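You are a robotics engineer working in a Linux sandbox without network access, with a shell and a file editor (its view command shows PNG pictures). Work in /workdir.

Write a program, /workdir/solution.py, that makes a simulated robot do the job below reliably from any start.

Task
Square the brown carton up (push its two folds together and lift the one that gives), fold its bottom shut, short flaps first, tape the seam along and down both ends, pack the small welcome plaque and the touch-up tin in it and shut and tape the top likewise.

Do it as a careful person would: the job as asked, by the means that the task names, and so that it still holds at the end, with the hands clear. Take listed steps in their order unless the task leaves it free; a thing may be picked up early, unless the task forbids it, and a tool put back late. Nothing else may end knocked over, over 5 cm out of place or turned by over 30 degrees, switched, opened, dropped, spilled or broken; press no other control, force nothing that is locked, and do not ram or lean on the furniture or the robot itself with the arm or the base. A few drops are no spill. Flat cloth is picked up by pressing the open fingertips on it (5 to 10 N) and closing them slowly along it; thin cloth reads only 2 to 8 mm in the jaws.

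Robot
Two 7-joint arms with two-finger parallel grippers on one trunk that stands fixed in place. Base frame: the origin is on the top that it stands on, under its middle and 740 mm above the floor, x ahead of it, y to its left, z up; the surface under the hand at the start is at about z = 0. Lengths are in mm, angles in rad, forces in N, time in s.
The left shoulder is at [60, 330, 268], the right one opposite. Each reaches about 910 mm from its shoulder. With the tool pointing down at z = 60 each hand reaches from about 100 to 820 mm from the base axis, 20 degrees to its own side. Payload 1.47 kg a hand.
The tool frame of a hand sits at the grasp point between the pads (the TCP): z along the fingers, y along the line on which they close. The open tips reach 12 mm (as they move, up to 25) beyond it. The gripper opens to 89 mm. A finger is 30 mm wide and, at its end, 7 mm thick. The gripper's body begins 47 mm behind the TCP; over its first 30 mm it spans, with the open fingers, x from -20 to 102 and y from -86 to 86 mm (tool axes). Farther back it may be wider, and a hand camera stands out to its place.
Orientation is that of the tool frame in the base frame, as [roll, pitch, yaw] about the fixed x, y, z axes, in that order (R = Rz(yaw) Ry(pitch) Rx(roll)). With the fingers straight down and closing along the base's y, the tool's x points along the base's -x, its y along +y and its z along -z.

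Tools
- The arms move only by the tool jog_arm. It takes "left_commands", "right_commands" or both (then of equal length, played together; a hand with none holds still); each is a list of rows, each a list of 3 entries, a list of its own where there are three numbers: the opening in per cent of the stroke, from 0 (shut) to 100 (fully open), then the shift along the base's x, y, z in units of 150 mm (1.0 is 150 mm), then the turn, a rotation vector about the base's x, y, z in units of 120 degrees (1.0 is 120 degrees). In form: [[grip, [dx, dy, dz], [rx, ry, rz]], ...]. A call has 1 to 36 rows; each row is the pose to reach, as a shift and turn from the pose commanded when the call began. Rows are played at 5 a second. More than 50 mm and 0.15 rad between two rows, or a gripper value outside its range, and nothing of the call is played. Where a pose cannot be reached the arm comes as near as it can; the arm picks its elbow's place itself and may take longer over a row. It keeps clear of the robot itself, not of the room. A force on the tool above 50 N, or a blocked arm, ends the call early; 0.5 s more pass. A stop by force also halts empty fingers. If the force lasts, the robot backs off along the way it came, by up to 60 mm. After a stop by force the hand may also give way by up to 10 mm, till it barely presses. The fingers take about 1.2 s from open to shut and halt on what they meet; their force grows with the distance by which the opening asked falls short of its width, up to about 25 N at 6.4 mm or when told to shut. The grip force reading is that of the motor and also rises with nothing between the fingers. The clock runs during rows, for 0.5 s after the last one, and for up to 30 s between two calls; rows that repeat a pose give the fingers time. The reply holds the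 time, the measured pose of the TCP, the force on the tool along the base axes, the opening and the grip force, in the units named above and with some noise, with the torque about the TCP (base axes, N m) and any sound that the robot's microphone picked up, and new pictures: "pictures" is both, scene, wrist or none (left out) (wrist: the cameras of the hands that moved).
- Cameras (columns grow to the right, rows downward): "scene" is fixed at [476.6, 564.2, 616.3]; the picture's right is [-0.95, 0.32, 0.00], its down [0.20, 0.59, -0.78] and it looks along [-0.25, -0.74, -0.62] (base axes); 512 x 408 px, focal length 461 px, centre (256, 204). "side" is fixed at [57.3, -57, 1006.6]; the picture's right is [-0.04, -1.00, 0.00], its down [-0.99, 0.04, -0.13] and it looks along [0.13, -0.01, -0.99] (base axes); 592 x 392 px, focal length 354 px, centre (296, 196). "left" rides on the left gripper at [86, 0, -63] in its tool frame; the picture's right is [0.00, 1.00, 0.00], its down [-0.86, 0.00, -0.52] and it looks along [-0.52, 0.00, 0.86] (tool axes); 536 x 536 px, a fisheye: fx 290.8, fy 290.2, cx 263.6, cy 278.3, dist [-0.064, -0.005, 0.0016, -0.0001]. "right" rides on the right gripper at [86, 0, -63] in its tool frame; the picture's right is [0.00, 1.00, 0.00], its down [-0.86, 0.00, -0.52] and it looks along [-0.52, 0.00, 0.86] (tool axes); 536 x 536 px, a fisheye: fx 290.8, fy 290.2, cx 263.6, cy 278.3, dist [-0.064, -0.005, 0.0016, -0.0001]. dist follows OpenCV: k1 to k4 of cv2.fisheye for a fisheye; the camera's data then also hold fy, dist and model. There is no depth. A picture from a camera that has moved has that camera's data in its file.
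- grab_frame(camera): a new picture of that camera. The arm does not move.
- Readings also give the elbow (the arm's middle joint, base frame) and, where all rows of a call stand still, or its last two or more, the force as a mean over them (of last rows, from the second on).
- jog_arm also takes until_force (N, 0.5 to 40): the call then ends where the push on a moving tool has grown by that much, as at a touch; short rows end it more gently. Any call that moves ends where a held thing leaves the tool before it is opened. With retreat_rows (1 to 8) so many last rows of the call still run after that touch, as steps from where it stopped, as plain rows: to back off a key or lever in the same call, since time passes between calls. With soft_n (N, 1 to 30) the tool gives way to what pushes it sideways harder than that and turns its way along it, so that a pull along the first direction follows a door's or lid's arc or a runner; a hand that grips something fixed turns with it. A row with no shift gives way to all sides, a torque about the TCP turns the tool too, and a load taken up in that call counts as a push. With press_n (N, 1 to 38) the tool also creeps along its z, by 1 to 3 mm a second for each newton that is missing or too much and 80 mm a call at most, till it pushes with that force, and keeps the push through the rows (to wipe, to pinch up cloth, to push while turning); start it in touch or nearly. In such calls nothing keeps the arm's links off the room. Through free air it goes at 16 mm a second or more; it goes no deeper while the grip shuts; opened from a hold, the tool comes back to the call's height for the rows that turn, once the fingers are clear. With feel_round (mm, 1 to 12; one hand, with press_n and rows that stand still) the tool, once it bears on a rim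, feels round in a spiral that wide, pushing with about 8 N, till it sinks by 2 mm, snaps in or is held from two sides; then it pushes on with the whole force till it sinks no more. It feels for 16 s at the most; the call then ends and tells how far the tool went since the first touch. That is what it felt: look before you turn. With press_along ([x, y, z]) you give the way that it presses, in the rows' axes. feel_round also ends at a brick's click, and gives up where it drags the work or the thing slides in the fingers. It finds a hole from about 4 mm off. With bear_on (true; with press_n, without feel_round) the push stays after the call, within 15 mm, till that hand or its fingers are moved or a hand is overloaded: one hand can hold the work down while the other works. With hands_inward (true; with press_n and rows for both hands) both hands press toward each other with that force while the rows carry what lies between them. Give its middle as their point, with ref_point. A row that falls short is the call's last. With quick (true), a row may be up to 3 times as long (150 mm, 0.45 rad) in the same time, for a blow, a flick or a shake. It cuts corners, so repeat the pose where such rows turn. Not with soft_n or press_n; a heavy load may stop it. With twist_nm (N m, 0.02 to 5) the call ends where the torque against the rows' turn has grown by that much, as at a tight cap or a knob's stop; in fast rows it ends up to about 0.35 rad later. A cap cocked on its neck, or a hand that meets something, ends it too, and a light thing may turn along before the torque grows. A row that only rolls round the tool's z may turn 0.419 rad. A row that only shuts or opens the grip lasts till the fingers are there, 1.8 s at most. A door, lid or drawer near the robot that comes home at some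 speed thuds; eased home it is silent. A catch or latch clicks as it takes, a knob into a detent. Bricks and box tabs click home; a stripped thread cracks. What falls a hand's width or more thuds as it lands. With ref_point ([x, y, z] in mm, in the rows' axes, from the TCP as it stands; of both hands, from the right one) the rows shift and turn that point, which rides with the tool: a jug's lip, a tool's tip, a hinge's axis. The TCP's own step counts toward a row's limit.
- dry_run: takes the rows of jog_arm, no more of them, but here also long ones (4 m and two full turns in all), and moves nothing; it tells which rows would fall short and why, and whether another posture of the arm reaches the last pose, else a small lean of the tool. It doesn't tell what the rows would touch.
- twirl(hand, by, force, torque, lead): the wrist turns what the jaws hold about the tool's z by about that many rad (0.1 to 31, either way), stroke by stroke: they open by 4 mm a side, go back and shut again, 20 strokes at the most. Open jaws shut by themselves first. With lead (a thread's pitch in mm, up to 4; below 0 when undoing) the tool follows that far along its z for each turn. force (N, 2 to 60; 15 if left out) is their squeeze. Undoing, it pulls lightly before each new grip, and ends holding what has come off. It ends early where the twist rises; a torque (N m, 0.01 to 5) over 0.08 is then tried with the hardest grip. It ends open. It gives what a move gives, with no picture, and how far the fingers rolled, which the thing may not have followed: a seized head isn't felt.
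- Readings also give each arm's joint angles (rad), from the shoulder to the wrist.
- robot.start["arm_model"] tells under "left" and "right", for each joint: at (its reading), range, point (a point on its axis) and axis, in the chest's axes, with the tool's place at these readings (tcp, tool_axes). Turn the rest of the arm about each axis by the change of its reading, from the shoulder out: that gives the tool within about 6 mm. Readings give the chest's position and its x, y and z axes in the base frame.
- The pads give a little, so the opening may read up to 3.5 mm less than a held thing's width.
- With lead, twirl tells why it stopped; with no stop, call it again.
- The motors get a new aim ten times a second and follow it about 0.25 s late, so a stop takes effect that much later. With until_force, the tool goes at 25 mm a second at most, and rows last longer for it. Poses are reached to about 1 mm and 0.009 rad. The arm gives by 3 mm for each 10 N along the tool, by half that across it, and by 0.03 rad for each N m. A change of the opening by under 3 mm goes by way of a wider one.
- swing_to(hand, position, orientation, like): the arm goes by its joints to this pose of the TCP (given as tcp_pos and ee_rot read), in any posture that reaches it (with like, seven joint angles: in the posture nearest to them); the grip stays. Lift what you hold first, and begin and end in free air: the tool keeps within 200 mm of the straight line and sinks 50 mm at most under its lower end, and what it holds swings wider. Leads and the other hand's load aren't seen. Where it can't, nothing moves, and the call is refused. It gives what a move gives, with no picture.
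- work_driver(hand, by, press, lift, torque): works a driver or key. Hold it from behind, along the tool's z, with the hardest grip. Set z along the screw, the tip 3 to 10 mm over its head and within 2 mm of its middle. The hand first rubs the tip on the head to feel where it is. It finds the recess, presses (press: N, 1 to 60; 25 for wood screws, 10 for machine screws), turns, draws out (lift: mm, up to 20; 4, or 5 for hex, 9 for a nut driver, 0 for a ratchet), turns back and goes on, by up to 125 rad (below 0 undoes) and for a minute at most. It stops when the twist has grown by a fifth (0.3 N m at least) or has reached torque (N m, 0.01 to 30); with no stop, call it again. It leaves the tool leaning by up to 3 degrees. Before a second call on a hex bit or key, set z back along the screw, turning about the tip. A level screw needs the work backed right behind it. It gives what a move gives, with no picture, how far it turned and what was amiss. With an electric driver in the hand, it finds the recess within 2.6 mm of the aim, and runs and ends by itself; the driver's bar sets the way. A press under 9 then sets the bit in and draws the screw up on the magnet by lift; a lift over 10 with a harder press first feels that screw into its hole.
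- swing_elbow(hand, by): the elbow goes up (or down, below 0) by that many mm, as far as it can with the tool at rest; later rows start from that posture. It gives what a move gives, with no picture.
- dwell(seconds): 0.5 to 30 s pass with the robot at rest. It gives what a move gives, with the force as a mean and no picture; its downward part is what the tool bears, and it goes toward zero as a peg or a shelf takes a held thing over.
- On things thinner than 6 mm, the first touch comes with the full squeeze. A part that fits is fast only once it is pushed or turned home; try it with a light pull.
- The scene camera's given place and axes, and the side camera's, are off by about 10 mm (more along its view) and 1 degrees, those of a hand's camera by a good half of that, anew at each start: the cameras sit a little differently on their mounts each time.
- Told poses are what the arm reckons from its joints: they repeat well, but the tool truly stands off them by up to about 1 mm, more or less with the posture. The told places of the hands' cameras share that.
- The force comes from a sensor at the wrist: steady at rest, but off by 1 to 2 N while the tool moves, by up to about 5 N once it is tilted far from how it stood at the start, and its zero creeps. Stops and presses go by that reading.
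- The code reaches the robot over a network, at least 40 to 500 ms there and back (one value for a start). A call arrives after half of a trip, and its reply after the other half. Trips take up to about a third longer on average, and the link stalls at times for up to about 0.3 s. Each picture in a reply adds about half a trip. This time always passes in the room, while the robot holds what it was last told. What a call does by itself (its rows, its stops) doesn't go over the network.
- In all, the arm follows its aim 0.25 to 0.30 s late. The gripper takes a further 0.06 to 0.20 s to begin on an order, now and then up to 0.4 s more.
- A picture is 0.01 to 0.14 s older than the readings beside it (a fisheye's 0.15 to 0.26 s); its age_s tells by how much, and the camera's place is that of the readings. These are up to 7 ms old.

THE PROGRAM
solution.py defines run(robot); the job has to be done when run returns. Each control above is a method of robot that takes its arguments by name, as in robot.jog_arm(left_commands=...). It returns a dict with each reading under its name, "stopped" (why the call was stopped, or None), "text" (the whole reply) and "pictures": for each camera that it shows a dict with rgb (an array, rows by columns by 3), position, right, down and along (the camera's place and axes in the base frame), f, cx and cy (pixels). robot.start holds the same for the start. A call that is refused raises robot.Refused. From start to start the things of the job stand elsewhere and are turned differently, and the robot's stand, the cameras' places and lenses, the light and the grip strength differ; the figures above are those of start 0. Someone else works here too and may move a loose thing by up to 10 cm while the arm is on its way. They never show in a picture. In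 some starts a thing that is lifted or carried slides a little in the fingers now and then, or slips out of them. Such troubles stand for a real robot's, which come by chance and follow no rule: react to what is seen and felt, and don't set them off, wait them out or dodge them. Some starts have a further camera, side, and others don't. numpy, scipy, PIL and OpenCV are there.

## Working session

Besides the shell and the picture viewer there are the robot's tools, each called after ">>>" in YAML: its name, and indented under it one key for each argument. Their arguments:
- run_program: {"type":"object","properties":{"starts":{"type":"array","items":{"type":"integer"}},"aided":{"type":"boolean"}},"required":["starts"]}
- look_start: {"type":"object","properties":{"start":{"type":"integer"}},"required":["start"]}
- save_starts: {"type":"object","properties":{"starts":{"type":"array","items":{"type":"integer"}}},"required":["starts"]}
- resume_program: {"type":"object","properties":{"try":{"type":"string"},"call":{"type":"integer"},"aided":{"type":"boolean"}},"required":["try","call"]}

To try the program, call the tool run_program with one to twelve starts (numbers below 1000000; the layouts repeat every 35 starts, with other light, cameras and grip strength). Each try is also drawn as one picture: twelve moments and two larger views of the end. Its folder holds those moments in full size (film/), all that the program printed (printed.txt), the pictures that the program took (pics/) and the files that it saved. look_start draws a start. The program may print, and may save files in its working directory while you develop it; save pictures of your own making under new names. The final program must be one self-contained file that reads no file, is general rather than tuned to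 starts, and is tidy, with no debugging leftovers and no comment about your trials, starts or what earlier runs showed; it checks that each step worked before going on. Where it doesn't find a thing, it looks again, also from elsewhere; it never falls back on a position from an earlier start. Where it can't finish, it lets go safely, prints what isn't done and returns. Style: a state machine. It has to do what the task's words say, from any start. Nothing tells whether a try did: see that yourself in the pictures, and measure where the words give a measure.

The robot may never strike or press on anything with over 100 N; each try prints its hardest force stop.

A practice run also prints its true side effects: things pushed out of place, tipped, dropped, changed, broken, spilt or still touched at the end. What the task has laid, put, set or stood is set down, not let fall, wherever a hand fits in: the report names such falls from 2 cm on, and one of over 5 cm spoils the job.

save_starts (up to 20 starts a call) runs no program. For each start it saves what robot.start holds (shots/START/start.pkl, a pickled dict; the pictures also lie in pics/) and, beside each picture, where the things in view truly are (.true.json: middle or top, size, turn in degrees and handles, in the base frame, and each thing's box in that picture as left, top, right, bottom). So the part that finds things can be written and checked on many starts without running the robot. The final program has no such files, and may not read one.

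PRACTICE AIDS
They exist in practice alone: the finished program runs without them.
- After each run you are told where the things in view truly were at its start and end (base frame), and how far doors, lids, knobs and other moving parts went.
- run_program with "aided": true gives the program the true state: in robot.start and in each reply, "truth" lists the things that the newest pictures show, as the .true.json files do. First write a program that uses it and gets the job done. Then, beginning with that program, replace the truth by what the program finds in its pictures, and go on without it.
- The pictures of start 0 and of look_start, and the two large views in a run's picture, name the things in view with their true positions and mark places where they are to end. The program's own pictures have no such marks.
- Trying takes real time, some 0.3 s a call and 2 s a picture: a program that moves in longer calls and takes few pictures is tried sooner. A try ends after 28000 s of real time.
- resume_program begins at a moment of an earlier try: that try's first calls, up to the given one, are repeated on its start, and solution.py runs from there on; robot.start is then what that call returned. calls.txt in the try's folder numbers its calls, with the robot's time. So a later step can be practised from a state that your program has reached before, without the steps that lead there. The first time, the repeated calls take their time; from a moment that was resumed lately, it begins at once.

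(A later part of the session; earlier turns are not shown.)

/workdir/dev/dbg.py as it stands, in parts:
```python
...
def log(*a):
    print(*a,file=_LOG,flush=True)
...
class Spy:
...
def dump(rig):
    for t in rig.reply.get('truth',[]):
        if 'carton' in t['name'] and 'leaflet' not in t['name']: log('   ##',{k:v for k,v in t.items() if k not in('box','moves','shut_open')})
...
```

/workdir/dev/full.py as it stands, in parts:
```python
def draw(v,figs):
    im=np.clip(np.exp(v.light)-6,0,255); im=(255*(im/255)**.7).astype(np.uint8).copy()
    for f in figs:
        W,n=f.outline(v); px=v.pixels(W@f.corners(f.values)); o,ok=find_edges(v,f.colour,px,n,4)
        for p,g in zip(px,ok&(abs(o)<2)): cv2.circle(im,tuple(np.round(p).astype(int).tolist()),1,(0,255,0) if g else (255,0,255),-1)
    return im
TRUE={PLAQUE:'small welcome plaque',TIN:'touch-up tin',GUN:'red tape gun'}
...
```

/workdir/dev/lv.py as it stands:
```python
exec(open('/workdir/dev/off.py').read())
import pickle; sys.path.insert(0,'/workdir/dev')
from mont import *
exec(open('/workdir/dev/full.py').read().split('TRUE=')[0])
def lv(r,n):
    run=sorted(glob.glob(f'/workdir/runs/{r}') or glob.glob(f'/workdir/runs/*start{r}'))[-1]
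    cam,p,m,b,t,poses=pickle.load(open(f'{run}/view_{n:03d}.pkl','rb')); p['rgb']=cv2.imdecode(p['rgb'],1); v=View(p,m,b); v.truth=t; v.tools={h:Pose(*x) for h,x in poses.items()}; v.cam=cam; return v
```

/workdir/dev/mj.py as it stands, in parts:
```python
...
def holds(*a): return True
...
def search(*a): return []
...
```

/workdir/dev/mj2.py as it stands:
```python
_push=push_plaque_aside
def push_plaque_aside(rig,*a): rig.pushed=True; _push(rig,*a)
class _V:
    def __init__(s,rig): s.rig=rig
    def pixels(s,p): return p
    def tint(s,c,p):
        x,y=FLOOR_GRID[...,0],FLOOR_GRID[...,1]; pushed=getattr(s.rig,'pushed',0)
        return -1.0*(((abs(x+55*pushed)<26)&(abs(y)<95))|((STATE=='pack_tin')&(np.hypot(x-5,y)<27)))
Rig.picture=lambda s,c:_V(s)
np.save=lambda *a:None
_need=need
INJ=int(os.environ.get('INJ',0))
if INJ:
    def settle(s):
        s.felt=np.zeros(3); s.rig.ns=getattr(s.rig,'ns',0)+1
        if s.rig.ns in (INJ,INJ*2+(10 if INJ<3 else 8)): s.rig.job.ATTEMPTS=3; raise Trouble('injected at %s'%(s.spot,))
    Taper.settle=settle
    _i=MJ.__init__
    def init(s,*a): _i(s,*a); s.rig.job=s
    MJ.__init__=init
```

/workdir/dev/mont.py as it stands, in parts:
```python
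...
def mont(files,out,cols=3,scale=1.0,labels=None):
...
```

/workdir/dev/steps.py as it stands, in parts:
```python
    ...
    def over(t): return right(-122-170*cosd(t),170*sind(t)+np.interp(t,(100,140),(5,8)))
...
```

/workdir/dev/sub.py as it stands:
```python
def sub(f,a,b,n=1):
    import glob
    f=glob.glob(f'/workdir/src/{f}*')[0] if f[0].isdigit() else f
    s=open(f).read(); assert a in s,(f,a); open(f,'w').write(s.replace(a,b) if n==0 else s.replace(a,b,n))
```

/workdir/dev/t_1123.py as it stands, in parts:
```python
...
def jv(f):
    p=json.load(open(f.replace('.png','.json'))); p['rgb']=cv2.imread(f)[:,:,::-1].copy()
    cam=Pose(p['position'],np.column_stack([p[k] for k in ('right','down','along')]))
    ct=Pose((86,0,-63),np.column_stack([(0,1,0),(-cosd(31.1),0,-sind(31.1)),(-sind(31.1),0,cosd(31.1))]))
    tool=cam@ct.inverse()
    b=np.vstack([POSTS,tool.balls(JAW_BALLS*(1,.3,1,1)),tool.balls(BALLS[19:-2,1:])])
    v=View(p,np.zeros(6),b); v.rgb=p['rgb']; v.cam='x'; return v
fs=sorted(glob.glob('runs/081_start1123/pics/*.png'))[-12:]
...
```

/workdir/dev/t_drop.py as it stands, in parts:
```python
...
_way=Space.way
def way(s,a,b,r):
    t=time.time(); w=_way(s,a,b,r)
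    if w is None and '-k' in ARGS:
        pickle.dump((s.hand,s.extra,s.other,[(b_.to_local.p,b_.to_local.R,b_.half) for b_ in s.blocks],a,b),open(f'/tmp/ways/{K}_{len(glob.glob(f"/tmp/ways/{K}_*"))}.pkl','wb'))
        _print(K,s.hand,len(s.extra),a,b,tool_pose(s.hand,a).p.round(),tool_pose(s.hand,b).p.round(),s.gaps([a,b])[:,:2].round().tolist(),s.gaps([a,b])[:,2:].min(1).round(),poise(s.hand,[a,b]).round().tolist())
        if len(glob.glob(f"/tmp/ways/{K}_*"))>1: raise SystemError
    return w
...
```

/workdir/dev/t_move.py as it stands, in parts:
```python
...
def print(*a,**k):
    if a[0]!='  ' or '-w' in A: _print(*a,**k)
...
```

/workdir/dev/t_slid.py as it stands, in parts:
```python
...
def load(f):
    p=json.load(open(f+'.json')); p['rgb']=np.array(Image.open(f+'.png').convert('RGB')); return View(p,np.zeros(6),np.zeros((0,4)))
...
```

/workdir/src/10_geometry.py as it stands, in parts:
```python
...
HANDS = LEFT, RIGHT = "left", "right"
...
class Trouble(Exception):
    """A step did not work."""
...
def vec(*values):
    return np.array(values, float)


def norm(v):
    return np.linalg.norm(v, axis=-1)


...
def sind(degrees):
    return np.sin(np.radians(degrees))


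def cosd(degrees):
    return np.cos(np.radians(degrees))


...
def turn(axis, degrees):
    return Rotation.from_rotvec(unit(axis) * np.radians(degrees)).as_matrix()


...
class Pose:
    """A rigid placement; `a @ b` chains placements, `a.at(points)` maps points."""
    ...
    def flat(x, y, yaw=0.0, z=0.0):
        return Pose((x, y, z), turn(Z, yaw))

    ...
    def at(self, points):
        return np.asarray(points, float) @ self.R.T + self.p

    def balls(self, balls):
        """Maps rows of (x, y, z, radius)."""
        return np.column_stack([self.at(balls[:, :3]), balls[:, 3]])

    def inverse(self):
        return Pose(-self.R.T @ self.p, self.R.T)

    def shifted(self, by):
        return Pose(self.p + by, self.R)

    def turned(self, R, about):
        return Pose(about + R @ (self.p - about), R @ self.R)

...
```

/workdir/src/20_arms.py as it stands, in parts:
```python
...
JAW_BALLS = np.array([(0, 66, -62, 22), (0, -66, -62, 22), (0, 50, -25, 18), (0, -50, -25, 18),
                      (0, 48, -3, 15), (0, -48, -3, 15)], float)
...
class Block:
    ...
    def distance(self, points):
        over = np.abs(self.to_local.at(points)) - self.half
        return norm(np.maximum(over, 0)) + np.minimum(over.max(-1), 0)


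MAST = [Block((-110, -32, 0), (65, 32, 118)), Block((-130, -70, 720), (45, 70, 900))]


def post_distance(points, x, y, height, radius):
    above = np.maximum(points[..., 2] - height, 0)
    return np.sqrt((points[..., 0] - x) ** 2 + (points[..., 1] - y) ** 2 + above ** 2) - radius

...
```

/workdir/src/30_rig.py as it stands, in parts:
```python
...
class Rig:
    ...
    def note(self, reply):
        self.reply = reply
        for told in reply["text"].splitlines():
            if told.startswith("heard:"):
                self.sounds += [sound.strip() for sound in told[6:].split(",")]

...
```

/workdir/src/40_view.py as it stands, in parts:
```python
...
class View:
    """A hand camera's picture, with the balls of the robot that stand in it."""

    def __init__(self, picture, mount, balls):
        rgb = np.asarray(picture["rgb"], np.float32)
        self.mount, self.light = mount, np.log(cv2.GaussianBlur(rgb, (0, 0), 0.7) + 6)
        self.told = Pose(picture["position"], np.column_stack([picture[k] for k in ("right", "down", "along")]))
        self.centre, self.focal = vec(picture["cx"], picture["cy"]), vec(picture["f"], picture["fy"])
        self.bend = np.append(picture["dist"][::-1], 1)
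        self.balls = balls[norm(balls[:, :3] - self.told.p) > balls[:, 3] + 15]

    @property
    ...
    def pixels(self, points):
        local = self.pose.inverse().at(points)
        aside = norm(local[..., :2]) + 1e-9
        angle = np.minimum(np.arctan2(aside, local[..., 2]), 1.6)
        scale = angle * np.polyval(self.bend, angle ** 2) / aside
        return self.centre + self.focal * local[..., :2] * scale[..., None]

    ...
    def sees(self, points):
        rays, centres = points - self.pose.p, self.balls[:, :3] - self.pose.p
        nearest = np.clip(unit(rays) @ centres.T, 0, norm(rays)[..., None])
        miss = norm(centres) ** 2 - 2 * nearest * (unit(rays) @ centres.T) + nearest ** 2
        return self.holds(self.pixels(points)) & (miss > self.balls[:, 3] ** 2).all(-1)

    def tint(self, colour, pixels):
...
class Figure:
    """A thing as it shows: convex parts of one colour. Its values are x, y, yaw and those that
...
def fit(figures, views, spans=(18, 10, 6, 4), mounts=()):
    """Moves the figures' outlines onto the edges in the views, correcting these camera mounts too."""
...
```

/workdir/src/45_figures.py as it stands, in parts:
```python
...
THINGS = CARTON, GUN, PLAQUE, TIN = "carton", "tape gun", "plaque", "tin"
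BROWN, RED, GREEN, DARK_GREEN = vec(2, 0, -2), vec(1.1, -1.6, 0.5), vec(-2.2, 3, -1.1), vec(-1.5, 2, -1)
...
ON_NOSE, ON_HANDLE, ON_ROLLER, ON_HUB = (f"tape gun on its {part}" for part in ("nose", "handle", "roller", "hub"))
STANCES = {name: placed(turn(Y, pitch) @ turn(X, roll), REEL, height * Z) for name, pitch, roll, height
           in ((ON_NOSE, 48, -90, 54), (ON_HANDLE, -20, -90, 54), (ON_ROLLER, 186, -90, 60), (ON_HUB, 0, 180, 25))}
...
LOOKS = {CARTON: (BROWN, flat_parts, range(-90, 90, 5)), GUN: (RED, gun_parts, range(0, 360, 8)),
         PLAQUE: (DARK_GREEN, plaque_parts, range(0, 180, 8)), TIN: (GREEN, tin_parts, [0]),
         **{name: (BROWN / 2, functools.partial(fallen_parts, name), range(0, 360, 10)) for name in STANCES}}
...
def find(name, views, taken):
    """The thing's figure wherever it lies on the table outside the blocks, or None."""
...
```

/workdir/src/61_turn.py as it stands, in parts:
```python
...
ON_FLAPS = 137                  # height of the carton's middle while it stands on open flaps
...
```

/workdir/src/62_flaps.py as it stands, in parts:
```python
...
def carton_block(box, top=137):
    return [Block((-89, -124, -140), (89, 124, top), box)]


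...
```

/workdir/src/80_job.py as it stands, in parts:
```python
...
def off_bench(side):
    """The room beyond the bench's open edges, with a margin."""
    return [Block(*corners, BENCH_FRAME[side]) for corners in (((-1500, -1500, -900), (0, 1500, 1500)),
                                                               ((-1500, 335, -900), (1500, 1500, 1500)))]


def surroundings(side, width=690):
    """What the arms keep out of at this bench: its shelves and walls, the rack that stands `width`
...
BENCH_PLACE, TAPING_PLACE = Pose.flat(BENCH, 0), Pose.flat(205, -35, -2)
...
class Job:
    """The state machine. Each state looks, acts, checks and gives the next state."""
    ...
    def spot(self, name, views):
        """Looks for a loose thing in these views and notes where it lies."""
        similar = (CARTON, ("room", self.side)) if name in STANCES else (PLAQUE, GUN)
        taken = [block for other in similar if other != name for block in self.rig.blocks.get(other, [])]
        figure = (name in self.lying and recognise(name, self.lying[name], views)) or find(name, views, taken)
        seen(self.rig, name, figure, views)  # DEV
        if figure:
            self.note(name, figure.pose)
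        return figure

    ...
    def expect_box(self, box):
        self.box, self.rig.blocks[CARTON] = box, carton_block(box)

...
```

View /tmp/a.png

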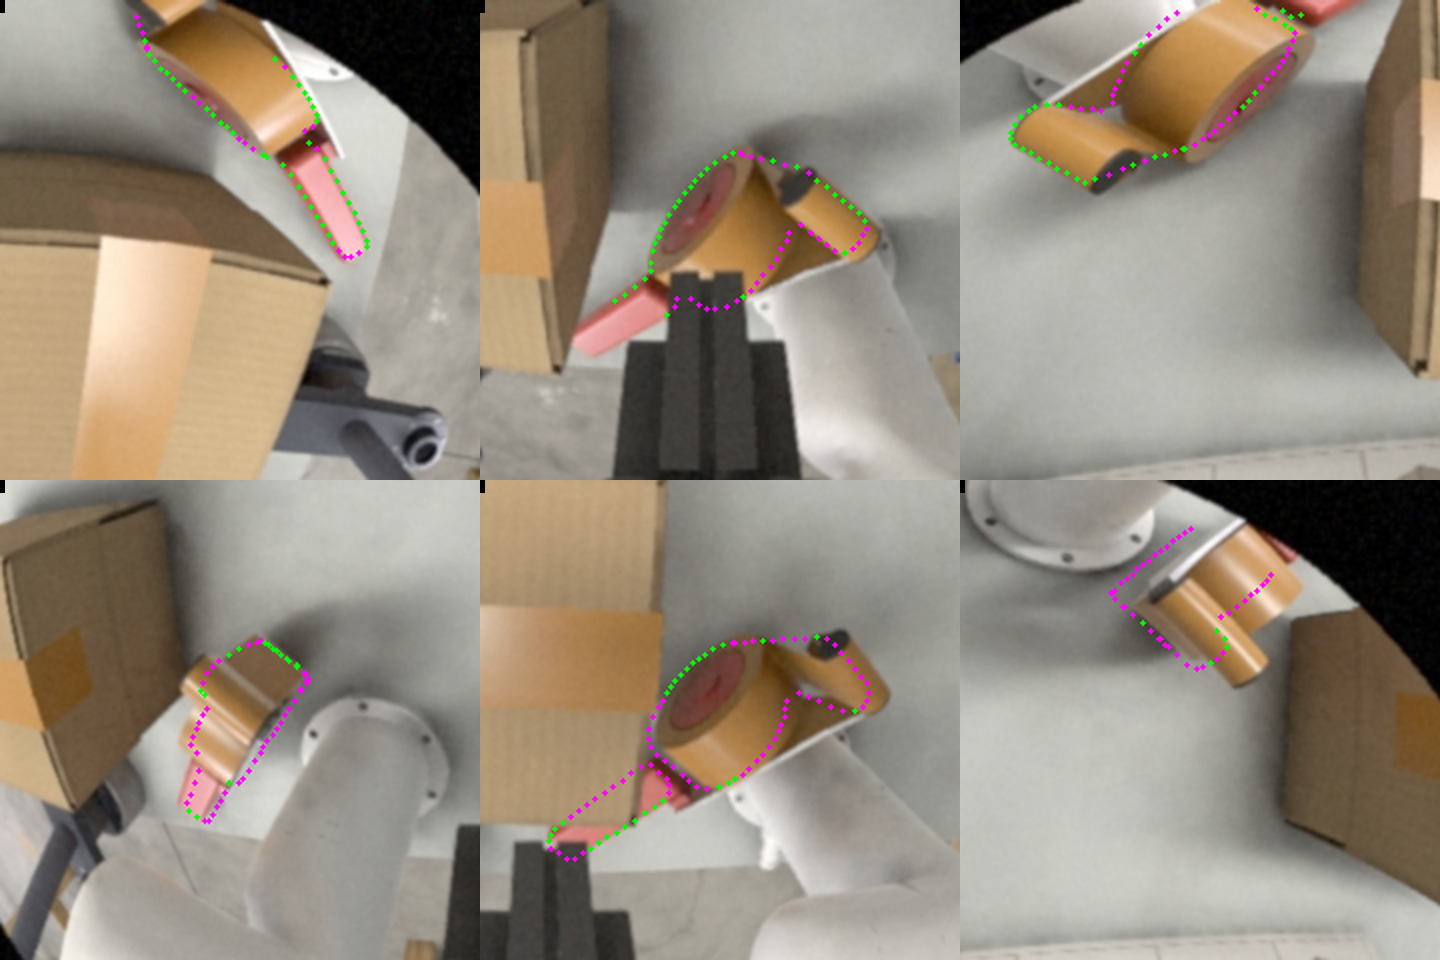

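```bash
cd /workdir && export OMP_NUM_THREADS=1 && cat > /tmp/t.py <<'E'
__name__='x'
exec(open('/workdir/dev/t_1123.py').read())
M={h:np.zeros(6) for h in HANDS}
allf=sorted(glob.glob('runs/081_start1123/pics/*.png'))
early=[f for f in allf if ('left' in f or 'right' in f) and int(f.split('/')[-1][:3])>0][:6]
print(early)
def mv(f):
    v=jv(f); v.mount=M['left' if 'left' in f else 'right']; return v
ev=[mv(f) for f in early]
for v in ev: v.balls=np.vstack([v.balls,(v.told@Pose((86,0,-63),np.column_stack([(0,1,0),(-cosd(31.1),0,-sind(31.1)),(-sind(31.1),0,cosd(31.1))])).inverse()).balls(JAW_BALLS)])
for pose in search(Figure(BROWN, flat_parts), ev, LOOKS[CARTON][2], [], 1):
    f=Figure(BROWN, flat_parts, pose); fit([f], ev, mounts=M.values()); print(f.values,f.match)
figs=[find(n,ev,[]) for n in THINGS]; print([(f.values,f.match) for f in figs if f])
fit([f for f in figs if f],ev,mounts=M.values()); print(M)
vs=[mv(f) for f in fs]
c,p,y=LOOKS[ON_HANDLE]
f=Figure(c,p,Pose.flat(130,-240,-41)); fit([f],vs); print(f.values,f.seen,f.match)
for k,v in enumerate(vs):
    g=Figure(c,p,f.pose); g.doubt*=1e-3
    try: fit([g],[v],(4,)); print(fs[k][-13:],g.seen,round(g.match,2))
    except Exception as e: print(e)
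def lean(a,b): return [Pose().turned(turn(X,a)@turn(Y,b),vec(0,0,0)).at(x) for x in p()]
g=Figure(c,lean,f.pose,(0,0),(10,5)); fit([g],vs[1::2]); print(g.values,g.seen,g.match)
ims=[]
for v in vs[1::2]:
        im=draw(v,[f]); x,y=np.clip(v.pixels(f.pose.at((0,0,70))),120,416).astype(int); ims.append(Image.fromarray(im[y-120:y+120,x-120:x+120]))
mont(ims,'/tmp/a.png',3,2,['']*6)
pickle.dump(M,open('/tmp/M.pkl','wb'))
E
python3 /tmp/t.py
```

```text
['runs/081_start1123/pics/007_left.png', 'runs/081_start1123/pics/008_right.png', 'runs/081_start1123/pics/013_left.png', 'runs/081_start1123/pics/014_right.png', 'runs/081_start1123/pics/020_left.png', 'runs/081_start1123/pics/021_right.png']
[192.56 -76.55 -16.29] 0.9795275590551181
[(array([192.59, -76.51, -16.29]), np.float64(0.9811320754716981)), (array([  93.63, -535.02,   -7.85]), np.float64(0.952)), (array([308.66, 170.84,  55.04]), np.float64(0.9662162162162162)), (array([ 22.  , 123.24,   0.07]), np.float64(1.0))]
{'left': array([-3.67, -5.18, -7.42, -0.  , -0.01,  0.01]), 'right': array([ 0.61, -3.99, 14.44,  0.01, -0.02, -0.  ])}
[ 130.45 -243.52  -40.85] 663 0.530920060331825
/545_left.png 67 0.27
546_right.png 61 0.77
/550_left.png 60 0.0
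551_right.png 85 0.67
/556_left.png 6 0.0
557_right.png 79 0.77
/561_left.png 13 0.0
562_right.png 62 0.82
/566_left.png 80 0.36
567_right.png 102 0.63
/572_left.png 0 0.0
573_right.png 50 0.56
[ 132.11 -244.34  -40.05    0.58   -1.61] 427 0.7306791569086651
```

View /tmp/a.png

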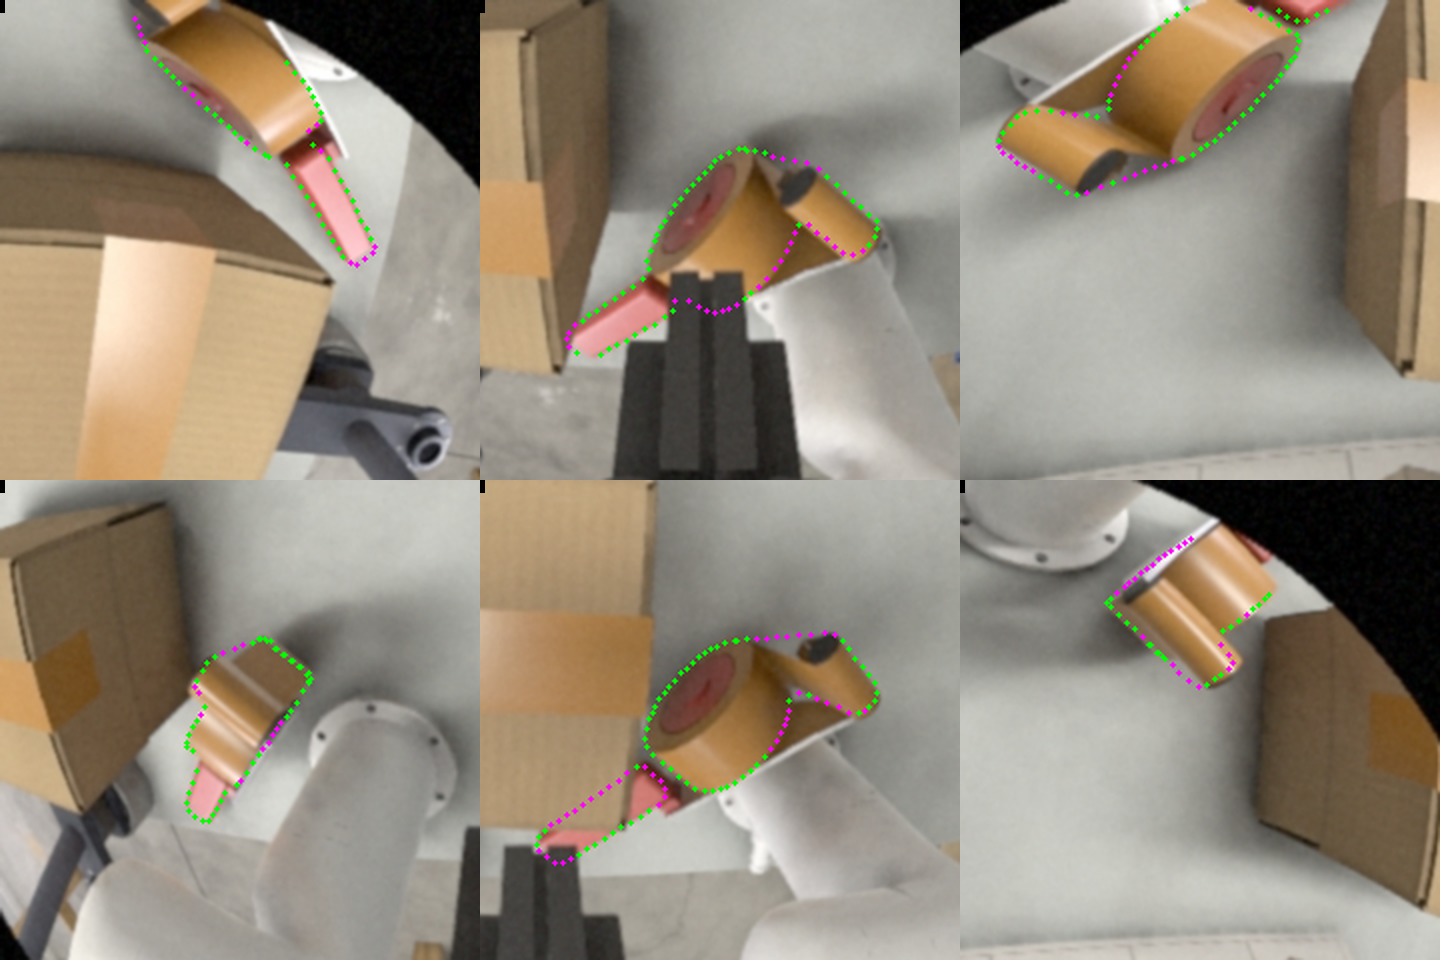

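```bash
cd /workdir && for r in $(ls runs | cut -c1-3 | sort -u | awk '$1>=55'); do n=$(ls -d runs/${r}_* | wc -l); if [ $n -ge 6 ]; then for d in runs/${r}_*; do t=$(grep -E "^[a-z_]+ \((bottom|top)\):" $d/printed.txt | grep -E "slip|stopped|slid" | cut -c1-70 | tr '\n' ';'); e=$(grep -E "^Not done|packed and taped" $d/printed.txt | cut -c1-14); if [ -n "$t" ] || [ "$e" != "The carton is " ]; then echo "$(basename $d) [$e] $t"; fi; done; echo "-- $r: $n"; fi; done | cut -c1-230
```

```text
055_start1076 [Not done: tape] 
055_start1082 [Not done: pack] pack_plaque (top): the left arm was stopped on its way;
-- 055: 12
056_start1 [] 
056_start2 [] 
056_start3 [] 
056_start4 [] 
056_start5 [] 
056_start6 [] 
-- 056: 6
065_start1085 [The carton is ] clear_bench (bottom): the plaque has slipped out of the hand;
065_start1089 [The carton is ] pack_plaque (top): the plaque has slipped out of the hand;pack_plaque (top): the plaque has slipped out of the hand;
065_start1090 [The carton is ] return_gun (top): the tape gun has slipped out of the hand;
065_start1091 [The carton is ] return_gun (top): the tape gun has slipped out of the hand;
065_start1093 [The carton is ] tack (bottom): the right arm was stopped on its way;
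-- 065: 12
068_start1100 [Not done: tape] 
068_start1105 [The carton is ] clear_bench (bottom): the plaque has slipped out of the hand;tape (bottom): the gun has slid far in the fingers;
068_start1106 [The carton is ] tack (bottom): the tape gun has slipped out of the hand;
068_start1107 [The carton is ] pack_tin (top): the tin has slipped out of the hand;tack (top): the right arm was stopped on its way;
-- 068: 12
072_start1136 [Not done: tape] 
072_start1138 [Not done: tape] tack (bottom): the right arm was stopped on its way;
-- 072: 12
075_start0 [Not done: tape] 
075_start1 [Not done: tape] 
075_start16 [Not done: tape] 
075_start27 [Not done: tape] 
075_start3 [The carton is ] clear_bench (bottom): the tin has slipped out of the hand;
075_start5 [The carton is ] tack (top): the gun has slid far in the fingers;
-- 075: 8
077_start10 [Not done: tape] 
077_start11 [The carton is ] pack_plaque (top): the plaque has slipped out of the hand;pack_tin (top): the tin has slipped out of the hand;
077_start13 [The carton is ] clear_bench (bottom): the plaque has slipped out of the hand;
077_start51 [The carton is ] tack (bottom): the gun has slid far in the fingers;
077_start6 [The carton is ] clear_bench (bottom): the plaque has slipped out of the hand;
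077_start7 [The carton is ] tack (bottom): the gun has slid far in the fingers;
077_start8 [Not done: tape] tack (top): the gun has slid far in the fingers;
077_start9 [The carton is ] clear_bench (bottom): the left arm was stopped on its way;return_gun (bottom): the tape gun has slipped out of the hand;
-- 077: 10
078_start1111 [The carton is ] clear_bench (bottom): the tin has slipped out of the hand;pack_tin (top): the tin has slipped out of the hand;tack (top): the right arm was stopped on its way;
078_start1113 [Not done: fold] 
078_start1116 [Not done: squa] 
078_start1120 [The carton is ] clear_bench (bottom): the plaque has slipped out of the hand;pack_plaque (top): the plaque has slipped out of the hand;
-- 078: 12
081_start1123 [Not done: tape] clear_bench (bottom): the plaque has slipped out of the hand;return_gun (bottom): the tape gun has slipped out of the hand;
081_start1128 [The carton is ] clear_bench (bottom): the right arm was stopped on its way;
-- 081: 12
```

```bash
cd /workdir && cat dev/full.py dev/b.sh dev/final.sh; cat dev/x_right.py; cat dev/t_drop.py; grep -n "def carton_block" -A6 src/*.py; head -30 src/10_geometry.py
```

```text
def draw(v,figs):
    im=np.clip(np.exp(v.light)-6,0,255); im=(255*(im/255)**.7).astype(np.uint8).copy()
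    for f in figs:
        W,n=f.outline(v); px=v.pixels(W@f.corners(f.values)); o,ok=find_edges(v,f.colour,px,n,4)
        for p,g in zip(px,ok&(abs(o)<2)): cv2.circle(im,tuple(np.round(p).astype(int).tolist()),1,(0,255,0) if g else (255,0,255),-1)
    return im
TRUE={PLAQUE:'small welcome plaque',TIN:'touch-up tin',GUN:'red tape gun'}
def seen(rig,name,f,views):
    r={'truth':list({t['name']:t for v in views for t in getattr(v,'truth',None) or []}.values())}; e=''
    try:
        if name=='box': T=true_box(r)
        elif name==CARTON: K,_=true_K(r); T=Pose.flat(*K.at((0,85,0))[:2],K.yaw)
        else: t=thing(r,TRUE[name]); T=Pose.flat(*(t['handles'][0] if 'handles' in t else t['centre'])[:2],t['yaw'])
        e=f'err {(f.pose.p-T.p)[:2].round(1)} {0 if name==TIN else wrap(f.pose.yaw-T.yaw,180):.1f}' if f else f'true {T.p}'
    except Exception: pass
    log('SEE',name,*((f.values.round(0),f'match {f.match:.2f}/{f.seen}') if f else ['NONE']),len(views),e)
    cv2.imwrite(f'see_{rig.robot.n:03d}_{name[:4]}.jpg',np.hstack([draw(v,[f] if f else []) for v in views[-2:]])[...,::-1])
_picture=Rig.picture
def picture(s,camera):
    v=_picture(s,camera); v.truth=s.robot.last.get('truth'); p=dict(s.robot.last['pictures'][camera]); p['rgb']=cv2.imencode('.png',np.asarray(p['rgb'],np.uint8))[1]
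    pickle.dump((camera,p,v.mount.copy(),v.balls,v.truth,{h:(s.pose(h).p,s.pose(h).R) for h in HANDS}),open(f'view_{s.robot.n:03d}.pkl','wb')); return v
Rig.picture=picture
def run(robot):
    import traceback
    try: Job(Spy(robot)).run()
    except Exception: print(traceback.format_exc()[-900:]); log(traceback.format_exc())
#!/bin/bash
cd /workdir; cat src/[1-8]*.py dev/dbg.py "$@" > solution.py; python3 -m py_compile solution.py; date
#!/bin/bash
cd /workdir; cat src/[1-8]*.py | grep -v '# DEV' > solution.py; python3 -m py_compile solution.py; grep -n 'log(\|seen(\|truth' solution.py | grep -v 'np.log' ; wc -l solution.py; date
def run(robot):
    """from a moment with the bottom taped or tacked; drops the gun over and over and rights it"""
    import traceback
    try:
        job=Job(Spy(robot)); rig=job.rig; job.side=1; rig.blocks=surroundings(1); job.expect_box(TAPING_PLACE.shifted(ON_FLAPS*Z))
        for h in HANDS: rig.mounts[h][:]=MOUNTS[h]
        rnd=np.random.default_rng(SEED)
        def drop():
            if len(job.entered)>30 or rig.robot.n>700: return None
            job.end=str(len(job.entered))
            job.fetch(RIGHT,GUN,[GUN_GRASP]); t=job.taper; t.box=Pose.flat(rnd.uniform(190,250),-35-rnd.uniform(130,230),rnd.uniform(-15,10),rnd.choice([137,52]))
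            a=rig.aim[RIGHT].shifted(100*Z); b=t.pose((-15,LID,90,52,-40)); s=rnd.uniform(.5,1)
            rig.travel(RIGHT,[a.toward(b,s)],[a.toward(b,s).shifted(-80*Y)]); print('drop',rig.robot.n,round(s,2),rig.aim[RIGHT].p.round()); rig.set_grip(RIGHT,100)
            raise Trouble('dropped')
        def first():
            job.retry=drop; job.locate_box(SHUT); raise Trouble('lost')
        job.survey=first; job.run()
    except Exception: print(traceback.format_exc()[-900:]); log(traceback.format_exc())
TRUE.update({n:'red tape gun' for n in STANCES})
import sys; ARGS=sys.argv[1:]; sys.argv=['x']
__name__='x'
exec(open('/workdir/dev/mj.py').read())
LOUD='-v' in ARGS; _print=print; OUT=[]
def print(*a,**k):
    if LOUD: _print(*a)
    if a[0]!='  ' or re.search(r'arms -\d\d|UNREACHED',' '.join(map(str,a))): OUT.append(' '.join(map(str,a)))
def need(c,m):
    if not c: raise Trouble(m)
ALL={GUN:Pose(),**STANCES}
def rest(G):
    """stance and pose in which a gun let go in pose G comes to rest"""
    n=GUN if G.R[2,2]>.5 else max(STANCES,key=lambda n:STANCES[n].R[2]@G.R[2]); P=G@ALL[n].inverse()
    up=unit(P.R[:,2]); R=turn(Z,180)@turn(up+Z,180)@P.R; F=Pose((0,0,0),R); F=Pose.flat(0,0,F.yaw)
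    return n,F.shifted((G.at(REEL)-(F@ALL[n]).at(REEL))*(1,1,0))
_grip,_let=grip_thing,let_go
def grip_thing(rig,hand,name,target): _grip(rig,hand,name,target); J.inhand=rig.aim[hand].inverse()@J.gun[1]@ALL[name]; J.steps.append(hand[0]+':'+name.split()[-1])
def let_go(rig,hand,name,*a): _let(rig,hand,name,*a); J.gun=rest(rig.aim[hand]@J.inhand); show()
def show(*a):
    if '-s' in ARGS:
        _print('    ',J.steps[-1],J.gun[0],(J.gun[1]@ALL[J.gun[0]]).at(REEL).round(),round(J.gun[1].yaw),*a)
        if len(J.steps)>5: raise SystemError
_drag=drag_thing
def drag_thing(rig,hand,name,pose,by): _drag(rig,hand,name,pose,by); J.gun=J.gun[0],J.gun[1].shifted(by); J.steps.append(hand[0]+':drag'); show(by)
class FJ(MJ):
    def spot(s,name,views):
        if name not in ALL or not s.gun: return MJ.spot(s,name,views)
        if name==s.gun[0]: s.note(*s.gun); return True
_way=Space.way
def way(s,a,b,r):
    t=time.time(); w=_way(s,a,b,r)
    if w is None and '-k' in ARGS:
        pickle.dump((s.hand,s.extra,s.other,[(b_.to_local.p,b_.to_local.R,b_.half) for b_ in s.blocks],a,b),open(f'/tmp/ways/{K}_{len(glob.glob(f"/tmp/ways/{K}_*"))}.pkl','wb'))
        _print(K,s.hand,len(s.extra),a,b,tool_pose(s.hand,a).p.round(),tool_pose(s.hand,b).p.round(),s.gaps([a,b])[:,:2].round().tolist(),s.gaps([a,b])[:,2:].min(1).round(),poise(s.hand,[a,b]).round().tolist())
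        if len(glob.glob(f"/tmp/ways/{K}_*"))>1: raise SystemError
    return w
Space.way=way
_travel=Rig.travel
def travel(s,hand,*c,**k):
    t=time.time()
    try: return _travel(s,hand,*c,**k)
    except NoWay:
        if '-n' in ARGS:
            import traceback; sp=s.space(hand,k.get('ignore',())); sp.report=None; _post(sp,c[0],s.joints(hand),50)
            _print('   NoWay',hand,[f.name for f in traceback.extract_stack()[-4:-1]],len(c),c[0][-1].p.round(),c[0][-1].R[:,2],sp.report and [tuple(map(float,r)) for r in sp.report],f'{time.time()-t:.0f}s'); J.nw=getattr(J,'nw',0)+1
            if J.nw>3: raise SystemError
        raise
Rig.travel=travel
def case(k):
    global J
    rng=np.random.default_rng(k); turned=k%5==4
    J=j=FJ(16 if turned else 0); j.gun=None; j.steps=[]; j.survey(); j.rig.random=rng
    for n in (PLAQUE,TIN): j.note(n,Pose.flat(*PARKING[j.side][n][0]))
    j.expect_box(TAPING_PLACE.shifted(ON_FLAPS*Z)); j.rig.blocks[CARTON]=carton_block(j.box,55); j.gun_home=j.lying.pop(GUN); del j.rig.blocks[GUN]
    name=[GUN,ON_HUB,ON_NOSE,ON_HANDLE,ON_ROLLER][rng.choice(5,p=(.5,.17,.14,.15,.04))]; left=rng.random()<(.6 if turned else .3)
    while 1:
        at=(rng.uniform(110,320),rng.uniform(150,520 if turned else 360) if left else rng.uniform(-400 if turned else -600,-220),0)
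        P=Pose.flat(0,0,rng.uniform(0,360) if name!=GUN or rng.random()<.3 else rng.normal(-90,30) if left else rng.uniform(-10,120)); P=P.shifted((at-(P@ALL[name]).at(REEL))*(1,1,0))
        b=P.balls(HULL[name])
        if distance(name,P,sum(j.rig.blocks.values(),[]))>0 and min((post_distance(b[:,:3],60,y,200,55)-b[:,3]).min() for y in (330,-330))>0: break
    j.gun=name,P; j.ATTEMPTS=5; OUT.clear()
    def goal():
        if j.held: j.park(GUN)
        j.fetch(RIGHT,GUN,[GUN_GRASP]); j.taper.box=j.box; j.rig.travel(RIGHT,[j.taper.pose(Taper.WAITING)]); j.ok=True
    j.ok=False; j.waiting=goal; j.survey=j.right_gun; j.give_up=lambda:None
    t=time.time(); j.run()
    _print('ok  ' if j.ok else 'FAIL',k,'T'*turned,name.split()[-1],np.round(at[:2]),round(P.yaw),' '.join(j.steps),f'{time.time()-t:.0f}s',len(OUT)-j.ok,*list(dict.fromkeys(o.split('): ')[-1] for o in OUT[:len(OUT)-j.ok]))[:2],flush=True)
for K in eval(ARGS[0]):
    with contextlib.suppress(SystemError): case(K)
src/62_flaps.py:8:def carton_block(box, top=137):
src/62_flaps.py-9-    return [Block((-89, -124, -140), (89, 124, top), box)]
src/62_flaps.py-10-
src/62_flaps.py-11-
src/62_flaps.py-12-def from_end(hand, lean, camera=1):
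src/62_flaps.py-13-    """Fingers down and leaning in from the hand's own end; camera 1: outward, -1: inward."""
src/62_flaps.py-14-    return axes((0, -SIDE[hand] * sind(lean), -cosd(lean)), camera * SIDE[hand] * Y)
import contextlib
import functools
import itertools
import re

import cv2
import numpy as np
from scipy import ndimage, optimize
from scipy.spatial.transform import Rotation

X, Y, Z = np.eye(3)
HANDS = LEFT, RIGHT = "left", "right"
SIDE = {LEFT: 1, RIGHT: -1}
OTHER = {LEFT: RIGHT, RIGHT: LEFT}


class Trouble(Exception):
    """A step did not work."""


class NoWay(Trouble):
    """An arm cannot get somewhere."""


def need(condition, complaint):
    if not condition:
        raise Trouble(complaint)


# ---------------------------------------------------------------- geometry
```

```bash
cd /workdir && export OMP_NUM_THREADS=1 && python3 - <<'E'
exec(open('dev/sub.py').read())
sub('20','''        return norm(np.maximum(over, 0)) + np.minimum(over.max(-1), 0)
''','''        return norm(np.maximum(over, 0)) + np.minimum(over.max(-1), 0)

    def hides(self, eye, points):
        """Which of the points lie behind the block."""
        eye, points = self.to_local.at(eye), self.to_local.at(points)
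        faces = (np.outer((-1, 1), self.half) - eye) / (points - eye + 1e-9)[..., None, :]
        enters, leaves = faces.min(-2).max(-1), faces.max(-2).min(-1)
        return (0 < enters) & (enters < leaves) & (leaves < 1)
''')
sub('40','''    """A hand camera's picture, with the balls of the robot that stand in it."""
''','''    """A hand camera's picture, with the balls of the robot and the blocks that stand in it."""
''')
sub('40','''        self.balls = balls[norm(balls[:, :3] - self.told.p) > balls[:, 3] + 15]
''','''        self.balls, self.blocks = balls[norm(balls[:, :3] - self.told.p) > balls[:, 3] + 15], []
''')
sub('40','''        return self.holds(self.pixels(points)) & (miss > self.balls[:, 3] ** 2).all(-1)
''','''        hidden = np.any([block.hides(self.pose.p, points) for block in self.blocks], 0)
        return self.holds(self.pixels(points)) & (miss > self.balls[:, 3] ** 2).all(-1) & ~hidden
''')
sub('80','''        """Looks for a loose thing in these views and notes where it lies."""
''','''        """Looks for a loose thing in these views and notes where it lies."""
        for view in views:
            view.blocks = self.rig.blocks[CARTON] if self.box else []
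''')
E
cat > /tmp/t.py <<'E'
__name__='x'
exec(open('/workdir/dev/t_1123.py').read())
M=pickle.load(open('/tmp/M.pkl','rb'))
for f,v in zip(fs,vs): v.mount=M['left' if 'left' in f else 'right']; v.blocks=carton_block(box,60)
for n in (6,8,10,12):
  for name in (GUN,*STANCES):
    t=time.time(); f=find(name,vs[:n],taken if name!=GUN else []); print(n,name,f and (f.values,f.seen,round(f.match,2)),round(time.time()-t,1))
E
python3 /tmp/t.py; cat dev/mj.py
```

```text
6 tape gun None 2.7
6 tape gun on its nose None 4.0
6 tape gun on its handle (array([ 128.63, -243.02,  -41.41]), np.int64(234), np.float64(0.69)) 3.1
6 tape gun on its roller None 3.8
6 tape gun on its hub None 2.7
8 tape gun None 3.1
8 tape gun on its nose None 4.7
8 tape gun on its handle (array([ 129.56, -243.08,  -41.1 ]), np.int64(298), np.float64(0.74)) 3.6
8 tape gun on its roller None 4.7
8 tape gun on its hub None 3.1
10 tape gun None 3.7
10 tape gun on its nose None 5.8
10 tape gun on its handle (array([ 130.12, -243.67,  -41.18]), np.int64(414), np.float64(0.72)) 4.5
10 tape gun on its roller None 6.0
10 tape gun on its hub None 3.7
12 tape gun None 4.2
12 tape gun on its nose None 6.4
12 tape gun on its handle (array([ 130.51, -243.5 ,  -40.91]), np.int64(466), np.float64(0.7)) 5.0
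12 tape gun on its roller None 6.4
12 tape gun on its hub None 4.4
exec(open('/workdir/dev/mock.py').read())
import pickle
def seen(*a): pass
def need(c,m): pass
def holds(*a): return True
_gt=grip_thing
def grip_thing(rig,hand,name,target):
    rig.width=lambda h:WIDTH[name]
    try: _gt(rig,hand,name,target)
    finally: del rig.width
def tape_share(*a): return 1
def log(*a):
    global STATE
    if a[0]=='STATE': STATE=a[1]
    if a[0] in('ROWS','DEVIATES') and '-r' in sys.argv: print(STATE,*a,tool_pose(a[1],a[3]).p.round())
Taper.settle=lambda s:setattr(s,'felt',np.zeros(3))
Taper.sighted_grasp=lambda s:GUN_GRASP
Rig.bear=lambda *a,**k:True
Rig.picture=lambda s,c:None
TR=pickle.load(open('/workdir/dev/truth.pkl','rb'))
def layout(s):
    T=TR[s]; o={}
    c=T.get('brown carton'); i=T.get('brown carton inside')
    o[CARTON]=Pose.flat(*c['centre'][:2],c['yaw']+90) if c else Pose.flat(*i['top'][:2],i['yaw']+90)@Pose((45,0,0))
    turned=cosd(o[CARTON].yaw)<0
    for n,k,d in ((PLAQUE,'small welcome plaque',(280,180,60)),(TIN,'touch-up tin',(110,170,0)),(GUN,'red tape gun',(265,470,190) if turned else (60,-570,0))):
        t=T.get(k); o[n]=Pose.flat(*(t['handles'][0] if 'handles' in t else t['centre'])[:2],t['yaw']) if t else Pose.flat(*d)
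    for (n,k),v in pickle.load(open('/workdir/dev/seen.pkl','rb')).items():
        if n==s: o[k]=Pose.flat(*v)
    if s==16: o[GUN]=Pose.flat(234,544,186)
    if s==27: o[GUN]=Pose.flat(215,535,200)
    return o
class MJ(Job):
    def __init__(s,n,noise=0):
        st=pickle.load(open(f'/workdir/shots/{n%35}/start.pkl','rb')); s.rng=np.random.default_rng(n); s.noise=noise
        m=Mock(st['left_joint angles'],st['right_joint angles']); Job.__init__(s,m); m.rig=s.rig; s.true=layout(n%35); s.ATTEMPTS=2; s.rig.random=s.rng
    def jit(s): return Pose.flat(*s.rng.uniform(-1,1,3)*(1,1,.3)*s.noise)
    def spot(s,name,views):
        P=(s.lying.get(name) or s.true[name])@(s.jit() if name==CARTON else Pose()); s.note(name,P); return Figure(BROWN,flat_parts,P)
    def still_there(s,*a): return True
    def locate_carton(s,figure_at,shapes):
        for views in s.looks(): break
        f=figure_at(s.box@s.jit(),shapes[0])
        if len(f.values)==4: f.values[1]-=25*s.side; f.values[3]=90-18*s.side
        s.box=f.pose.shifted(s.box.p[2]*Z); s.rig.blocks[CARTON]=[Block(*bounds(f.build(*f.values[3:])),f.pose)]; return f.values[3:],views
def search(*a): return []
def fit(*a,**k): pass
if os.path.exists('/workdir/dev/mj2.py') if (os:=__import__('os')) else 0: exec(open('/workdir/dev/mj2.py').read())
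if __name__=='__main__':
    LOUD='-v' in sys.argv
    if '-w' not in sys.argv:
        _print=print
        def print(*a,**k):
            if a[0]!='  ' and not str(a[0]).startswith(('Not done','The carton is')): _print(*a,**k)
    for n in [int(a) for a in sys.argv[2:] if a[0]!='-']:
        t=time.time(); j=MJ(n,float(sys.argv[1])); j.run(); print('start',n,'ended in',STATE,j.end,'calls',j.rig.robot.n,'swings',j.rig.robot.sw,'carried',j.rig.robot.hi if '-r' in sys.argv else max(j.rig.robot.hi+[0]),'edge %.0f'%j.rig.robot.out,'cpu %.0f'%(time.time()-t),flush=True)
```

```bash
cd /workdir && export OMP_NUM_THREADS=1 && python3 - <<'E'
s=open('dev/t_drop.py').read()
s=s.replace('def way(s,a,b,r):\n    t=time.time(); w=_way(s,a,b,r)','def way(s,a,b,r,*v):\n    t=time.time(); w=_way(s,a,b,r,*v)')
s=s.replace("    j.gun=name,P;","    if k==1123: name,P,at=ON_HANDLE,Pose.flat(130,-243,-41),(130,-243)\n    j.gun=name,P;")
open('dev/t_drop.py','w').write(s)
E
timeout 550 python3 dev/t_drop.py "[1123]" -s -v 2>&1 | cut -c1-200 | tail -30; cat dev/dbg.py
```

```text
   no posture left None
      0 [ 217. -555.  189.] None alone None
      1 [ 217. -555.   89.] None alone None
      2 [ 270. -507.  160.] None alone None
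   no posture left None
      0 [ 211. -551.  189.] None alone None
      1 [ 211. -551.   89.] None alone None
      2 [ 215. -480.  160.] (0.87, 30.0) alone (0.87, 30.0)
   no posture left None
      0 [ 281. -551.  189.] None alone None
      1 [ 281. -551.   89.] None alone None
      2 [ 285. -480.  160.] None alone None
   no posture left [(-1.0, -24.0, 0.2), (-1.0, -24.0, 0.2)]
      0 [273. 315. 189.] (0.12, 23.0) alone (0.12, 23.0)
      1 [273. 315.  89.] None alone None
      2 [220. 267. 160.] (0.2, -24.0) alone (0.2, -24.0)
   no posture left None
      0 [271. 321. 189.] None alone None
      1 [271. 321.  89.] None alone None
      2 [200. 325. 160.] None alone None
     l:handle tape gun [262. 336.  29.] 29
   no posture right [(0.78, -1.0, 0.06), (0.78, -1.0, 0.06)]
      0 [192. 268. 131.] (1.01, -1.0) alone (1.01, -1.0)
      1 [192. 268.  31.] (0.77, -1.0) alone (0.77, -1.0)
   no posture right [(0.78, -1.0, 0.06), (0.78, -1.0, 0.06)]
      0 [192. 268. 131.] (1.01, -1.0) alone (1.01, -1.0)
      1 [192. 268.  31.] (0.77, -1.0) alone (0.77, -1.0)
     r:gun tape gun [ 185. -521.   29.] 8
The carton is packed and taped.
ok   1123  handle [ 130 -243] -41 r:drag l:handle r:gun r:gun 33s 879    no posture right [(0.02, -26.0, 0.09), (-1.0, -26.0, 0.06)]       0 [ 124. -238.  204.] (0.3, -18.0) alone (0.3, -18.0)

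# ---- development only
import time as _time, pickle, warnings; warnings.simplefilter('ignore')
np.set_printoptions(precision=2,suppress=True,linewidth=200)
_LOG=open('log.txt','w')
def log(*a):
    print(*a,file=_LOG,flush=True)
def thing(r,name):
    for t in r.get('truth',[]):
        if t['name']==name: return t
def ang(r):
    o={}
    for t in r.get('truth',[]):
        if 'now' in t: o[''.join(w[0] for w in t['name'].split()[2:]).replace('bf','B').replace('tf','T')]=t['now']
    w=[o.pop(k) if k!='bw' else 180-o.pop(k) for k in ('lw','rw','bw') if k in o]
    try:
        K,_=true_K(r); e=Rotation.from_matrix(K.R).as_euler('YXZ'.lower(),degrees=True); ks=f" K{[round(v) for v in K.p]} p{e[0]:.0f} r{e[1]:.0f} y{e[2]:.0f}"
    except Exception: ks=''
    return (f'W={w[0]:.0f} ' if w else '')+' '.join(f'{k}={v:.0f}' for k,v in sorted(o.items(),key=lambda kv:kv[0][1:]+kv[0]) if abs(v)>2.5)+ks
class Spy:
    def __init__(s,robot): s._r=robot; s.start=robot.start; s.Refused=robot.Refused; s.n=0; s.last=robot.start
    def __getattr__(s,name):
        def f(**kw):
            s.n+=1
            try: r=getattr(s._r,name)(**kw)
            except s.Refused as e:
                log(s.n,name,'REFUSED',e,'##',kw.get('hand'),kw.get('like')); s.n-=1; raise
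            s.last=r
            if 'clock' not in r or 'left_tcp_pos' not in r: log(s.n,name,kw.get('camera',''),'' if name=='grab_frame' else r['text'][:200]); return r
            hs=[h for h in HANDS if h+'_commands' in kw or kw.get('hand')==h or norm(vec(*r[h+'_force']))>7] or HANDS
            ex=[l for l in r['text'].split('\n') if not l.startswith(('left_','right_','chest','clock','stops so','truth')) and 'joints allow' not in l and 'picture' not in l]
            ex=' !! '+' | '.join(ex).replace('out of reach, approached as far as the arm can','OOR').replace(' (1 is at the shoulder)','').replace('the force on the tool changed by as much as was asked; the commanded pose now lies on the row\'s line, as far along as the tool got','touch') if ex else ''
            log(s.n,name[:5],r['clock'],*[f"{h[0].upper()}{[round(v) for v in r[h+'_tcp_pos']]} F{[round(v,1) for v in r.get(h+'_mean force',r[h+'_force'])]} w{r[h+'_gripper_width']:.0f}".replace(', ',',') for h in hs],ang(r).replace(', ',','),ex,'##',*[r[h+'_joint angles'] for h in hs],*[r[h+'_wrist_torque'] for h in hs])
            return r
        return f
def flat_carton(rig):
    c=thing(rig.reply,'brown carton')
    if c: return Pose.flat(*c['centre'][:2],c['yaw']+90)
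    c=thing(rig.reply,'brown carton inside'); return Pose.flat(*c['top'][:2],c['yaw']+90)@Pose((45,0,0))
def dump(rig):
    for t in rig.reply.get('truth',[]):
        if 'carton' in t['name'] and 'leaflet' not in t['name']: log('   ##',{k:v for k,v in t.items() if k not in('box','moves','shut_open')})
def true_K(r):
    """carton frame (x bottom->top, y to left wall, z front->back) at the middle of the tube, and wall angle"""
    th=90
    for n,f in (('left wall',lambda a:a),('right wall',lambda a:a),('back wall',lambda a:180-a)):
        t=thing(r,'brown carton '+n)
        if t: th=f(t['now'])
    e=vec(0,-cosd(th),sind(th)); n=vec(0,sind(th),cosd(th))
    W={'front':(-85*e-2*Z,-Y,50.5),'back':(85*e+2*Z,Y,50.5),'left':(120*Y+2*n,-e,46.5),'right':(-120*Y-2*n,e,46.5)}
    P=[];D=[]
    for k,(c,ax,h) in W.items():
        t=thing(r,'brown carton'+('' if k=='front' else f' {k} wall'))
        if t:
            P.append((c,t['centre']))
            if 'axis' in t: D.append((-X,t['axis']))
        for end,s in (('top',1),('bottom',-1)):
            t=thing(r,f'brown carton {k} {end} flap')
            if t: P.append((c+s*h*X,t['pivot'])); D.append((s*ax,t['axis']))
    a,b=np.array([p[0] for p in P]),np.array([p[1] for p in P])
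    A=np.vstack([a-a.mean(0)]+[60*np.array(d[0]) for d in D]); Bv=np.vstack([b-b.mean(0)]+[60*np.array(d[1]) for d in D])
    R=Rotation.align_vectors(Bv,A)[0].as_matrix()
    return Pose(b.mean(0)-R@a.mean(0),R),th
def true_box(r):
    K,th=true_K(r); y=K.R[:,1]*np.sign(K.R[1,1])
    return Pose.flat(K.p[0],K.p[1],np.degrees(np.arctan2(-y[0],y[1])),K.p[2])
def true_thing(rig,name):
    for cam in (None,'side','scene','left','right'):
        if cam: rig.robot.grab_frame(camera=cam); rig.rest()
        t=thing(rig.reply,name)
        if t: return Pose.flat(*(t['handles'][0] if 'handles' in t else t['centre'])[:2],t['yaw'],t['centre'][2])
```

```bash
cd /workdir && python3 - <<'E'
import pickle
M=pickle.load(open('/tmp/M.pkl','rb'))
open('dev/x_1123.py','w').write(f'''
MOUNTS={ {h:m.round(4).tolist() for h,m in M.items()} }
def run(robot):
    import traceback
    try:
        job=Job(Spy(robot)); rig=job.rig; job.side=1; rig.blocks=surroundings(1); rig.voids=off_bench(1); job.expect_box(TAPING_PLACE.shifted(ON_FLAPS*Z))
        rig.blocks[CARTON]=carton_block(job.box,60)
        for h in HANDS: rig.mounts[h][:]=MOUNTS[h]
        job.note(PLAQUE,Pose.flat(560,255)); job.note(TIN,Pose.flat(395,212)); job.gun_home=Pose.flat(93.6,-535,-7.85)
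        def first():
            job.retry=job.return_gun; raise Trouble('lost')
        job.survey=first; job.pack_plaque=None; job.run()
    except Exception: print(traceback.format_exc()[-900:]); log(traceback.format_exc())
TRUE.update({{n:'red tape gun' for n in STANCES}})
''')
E
dev/b.sh dev/full.py dev/x_1123.py
```

```text
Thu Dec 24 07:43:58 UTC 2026
```

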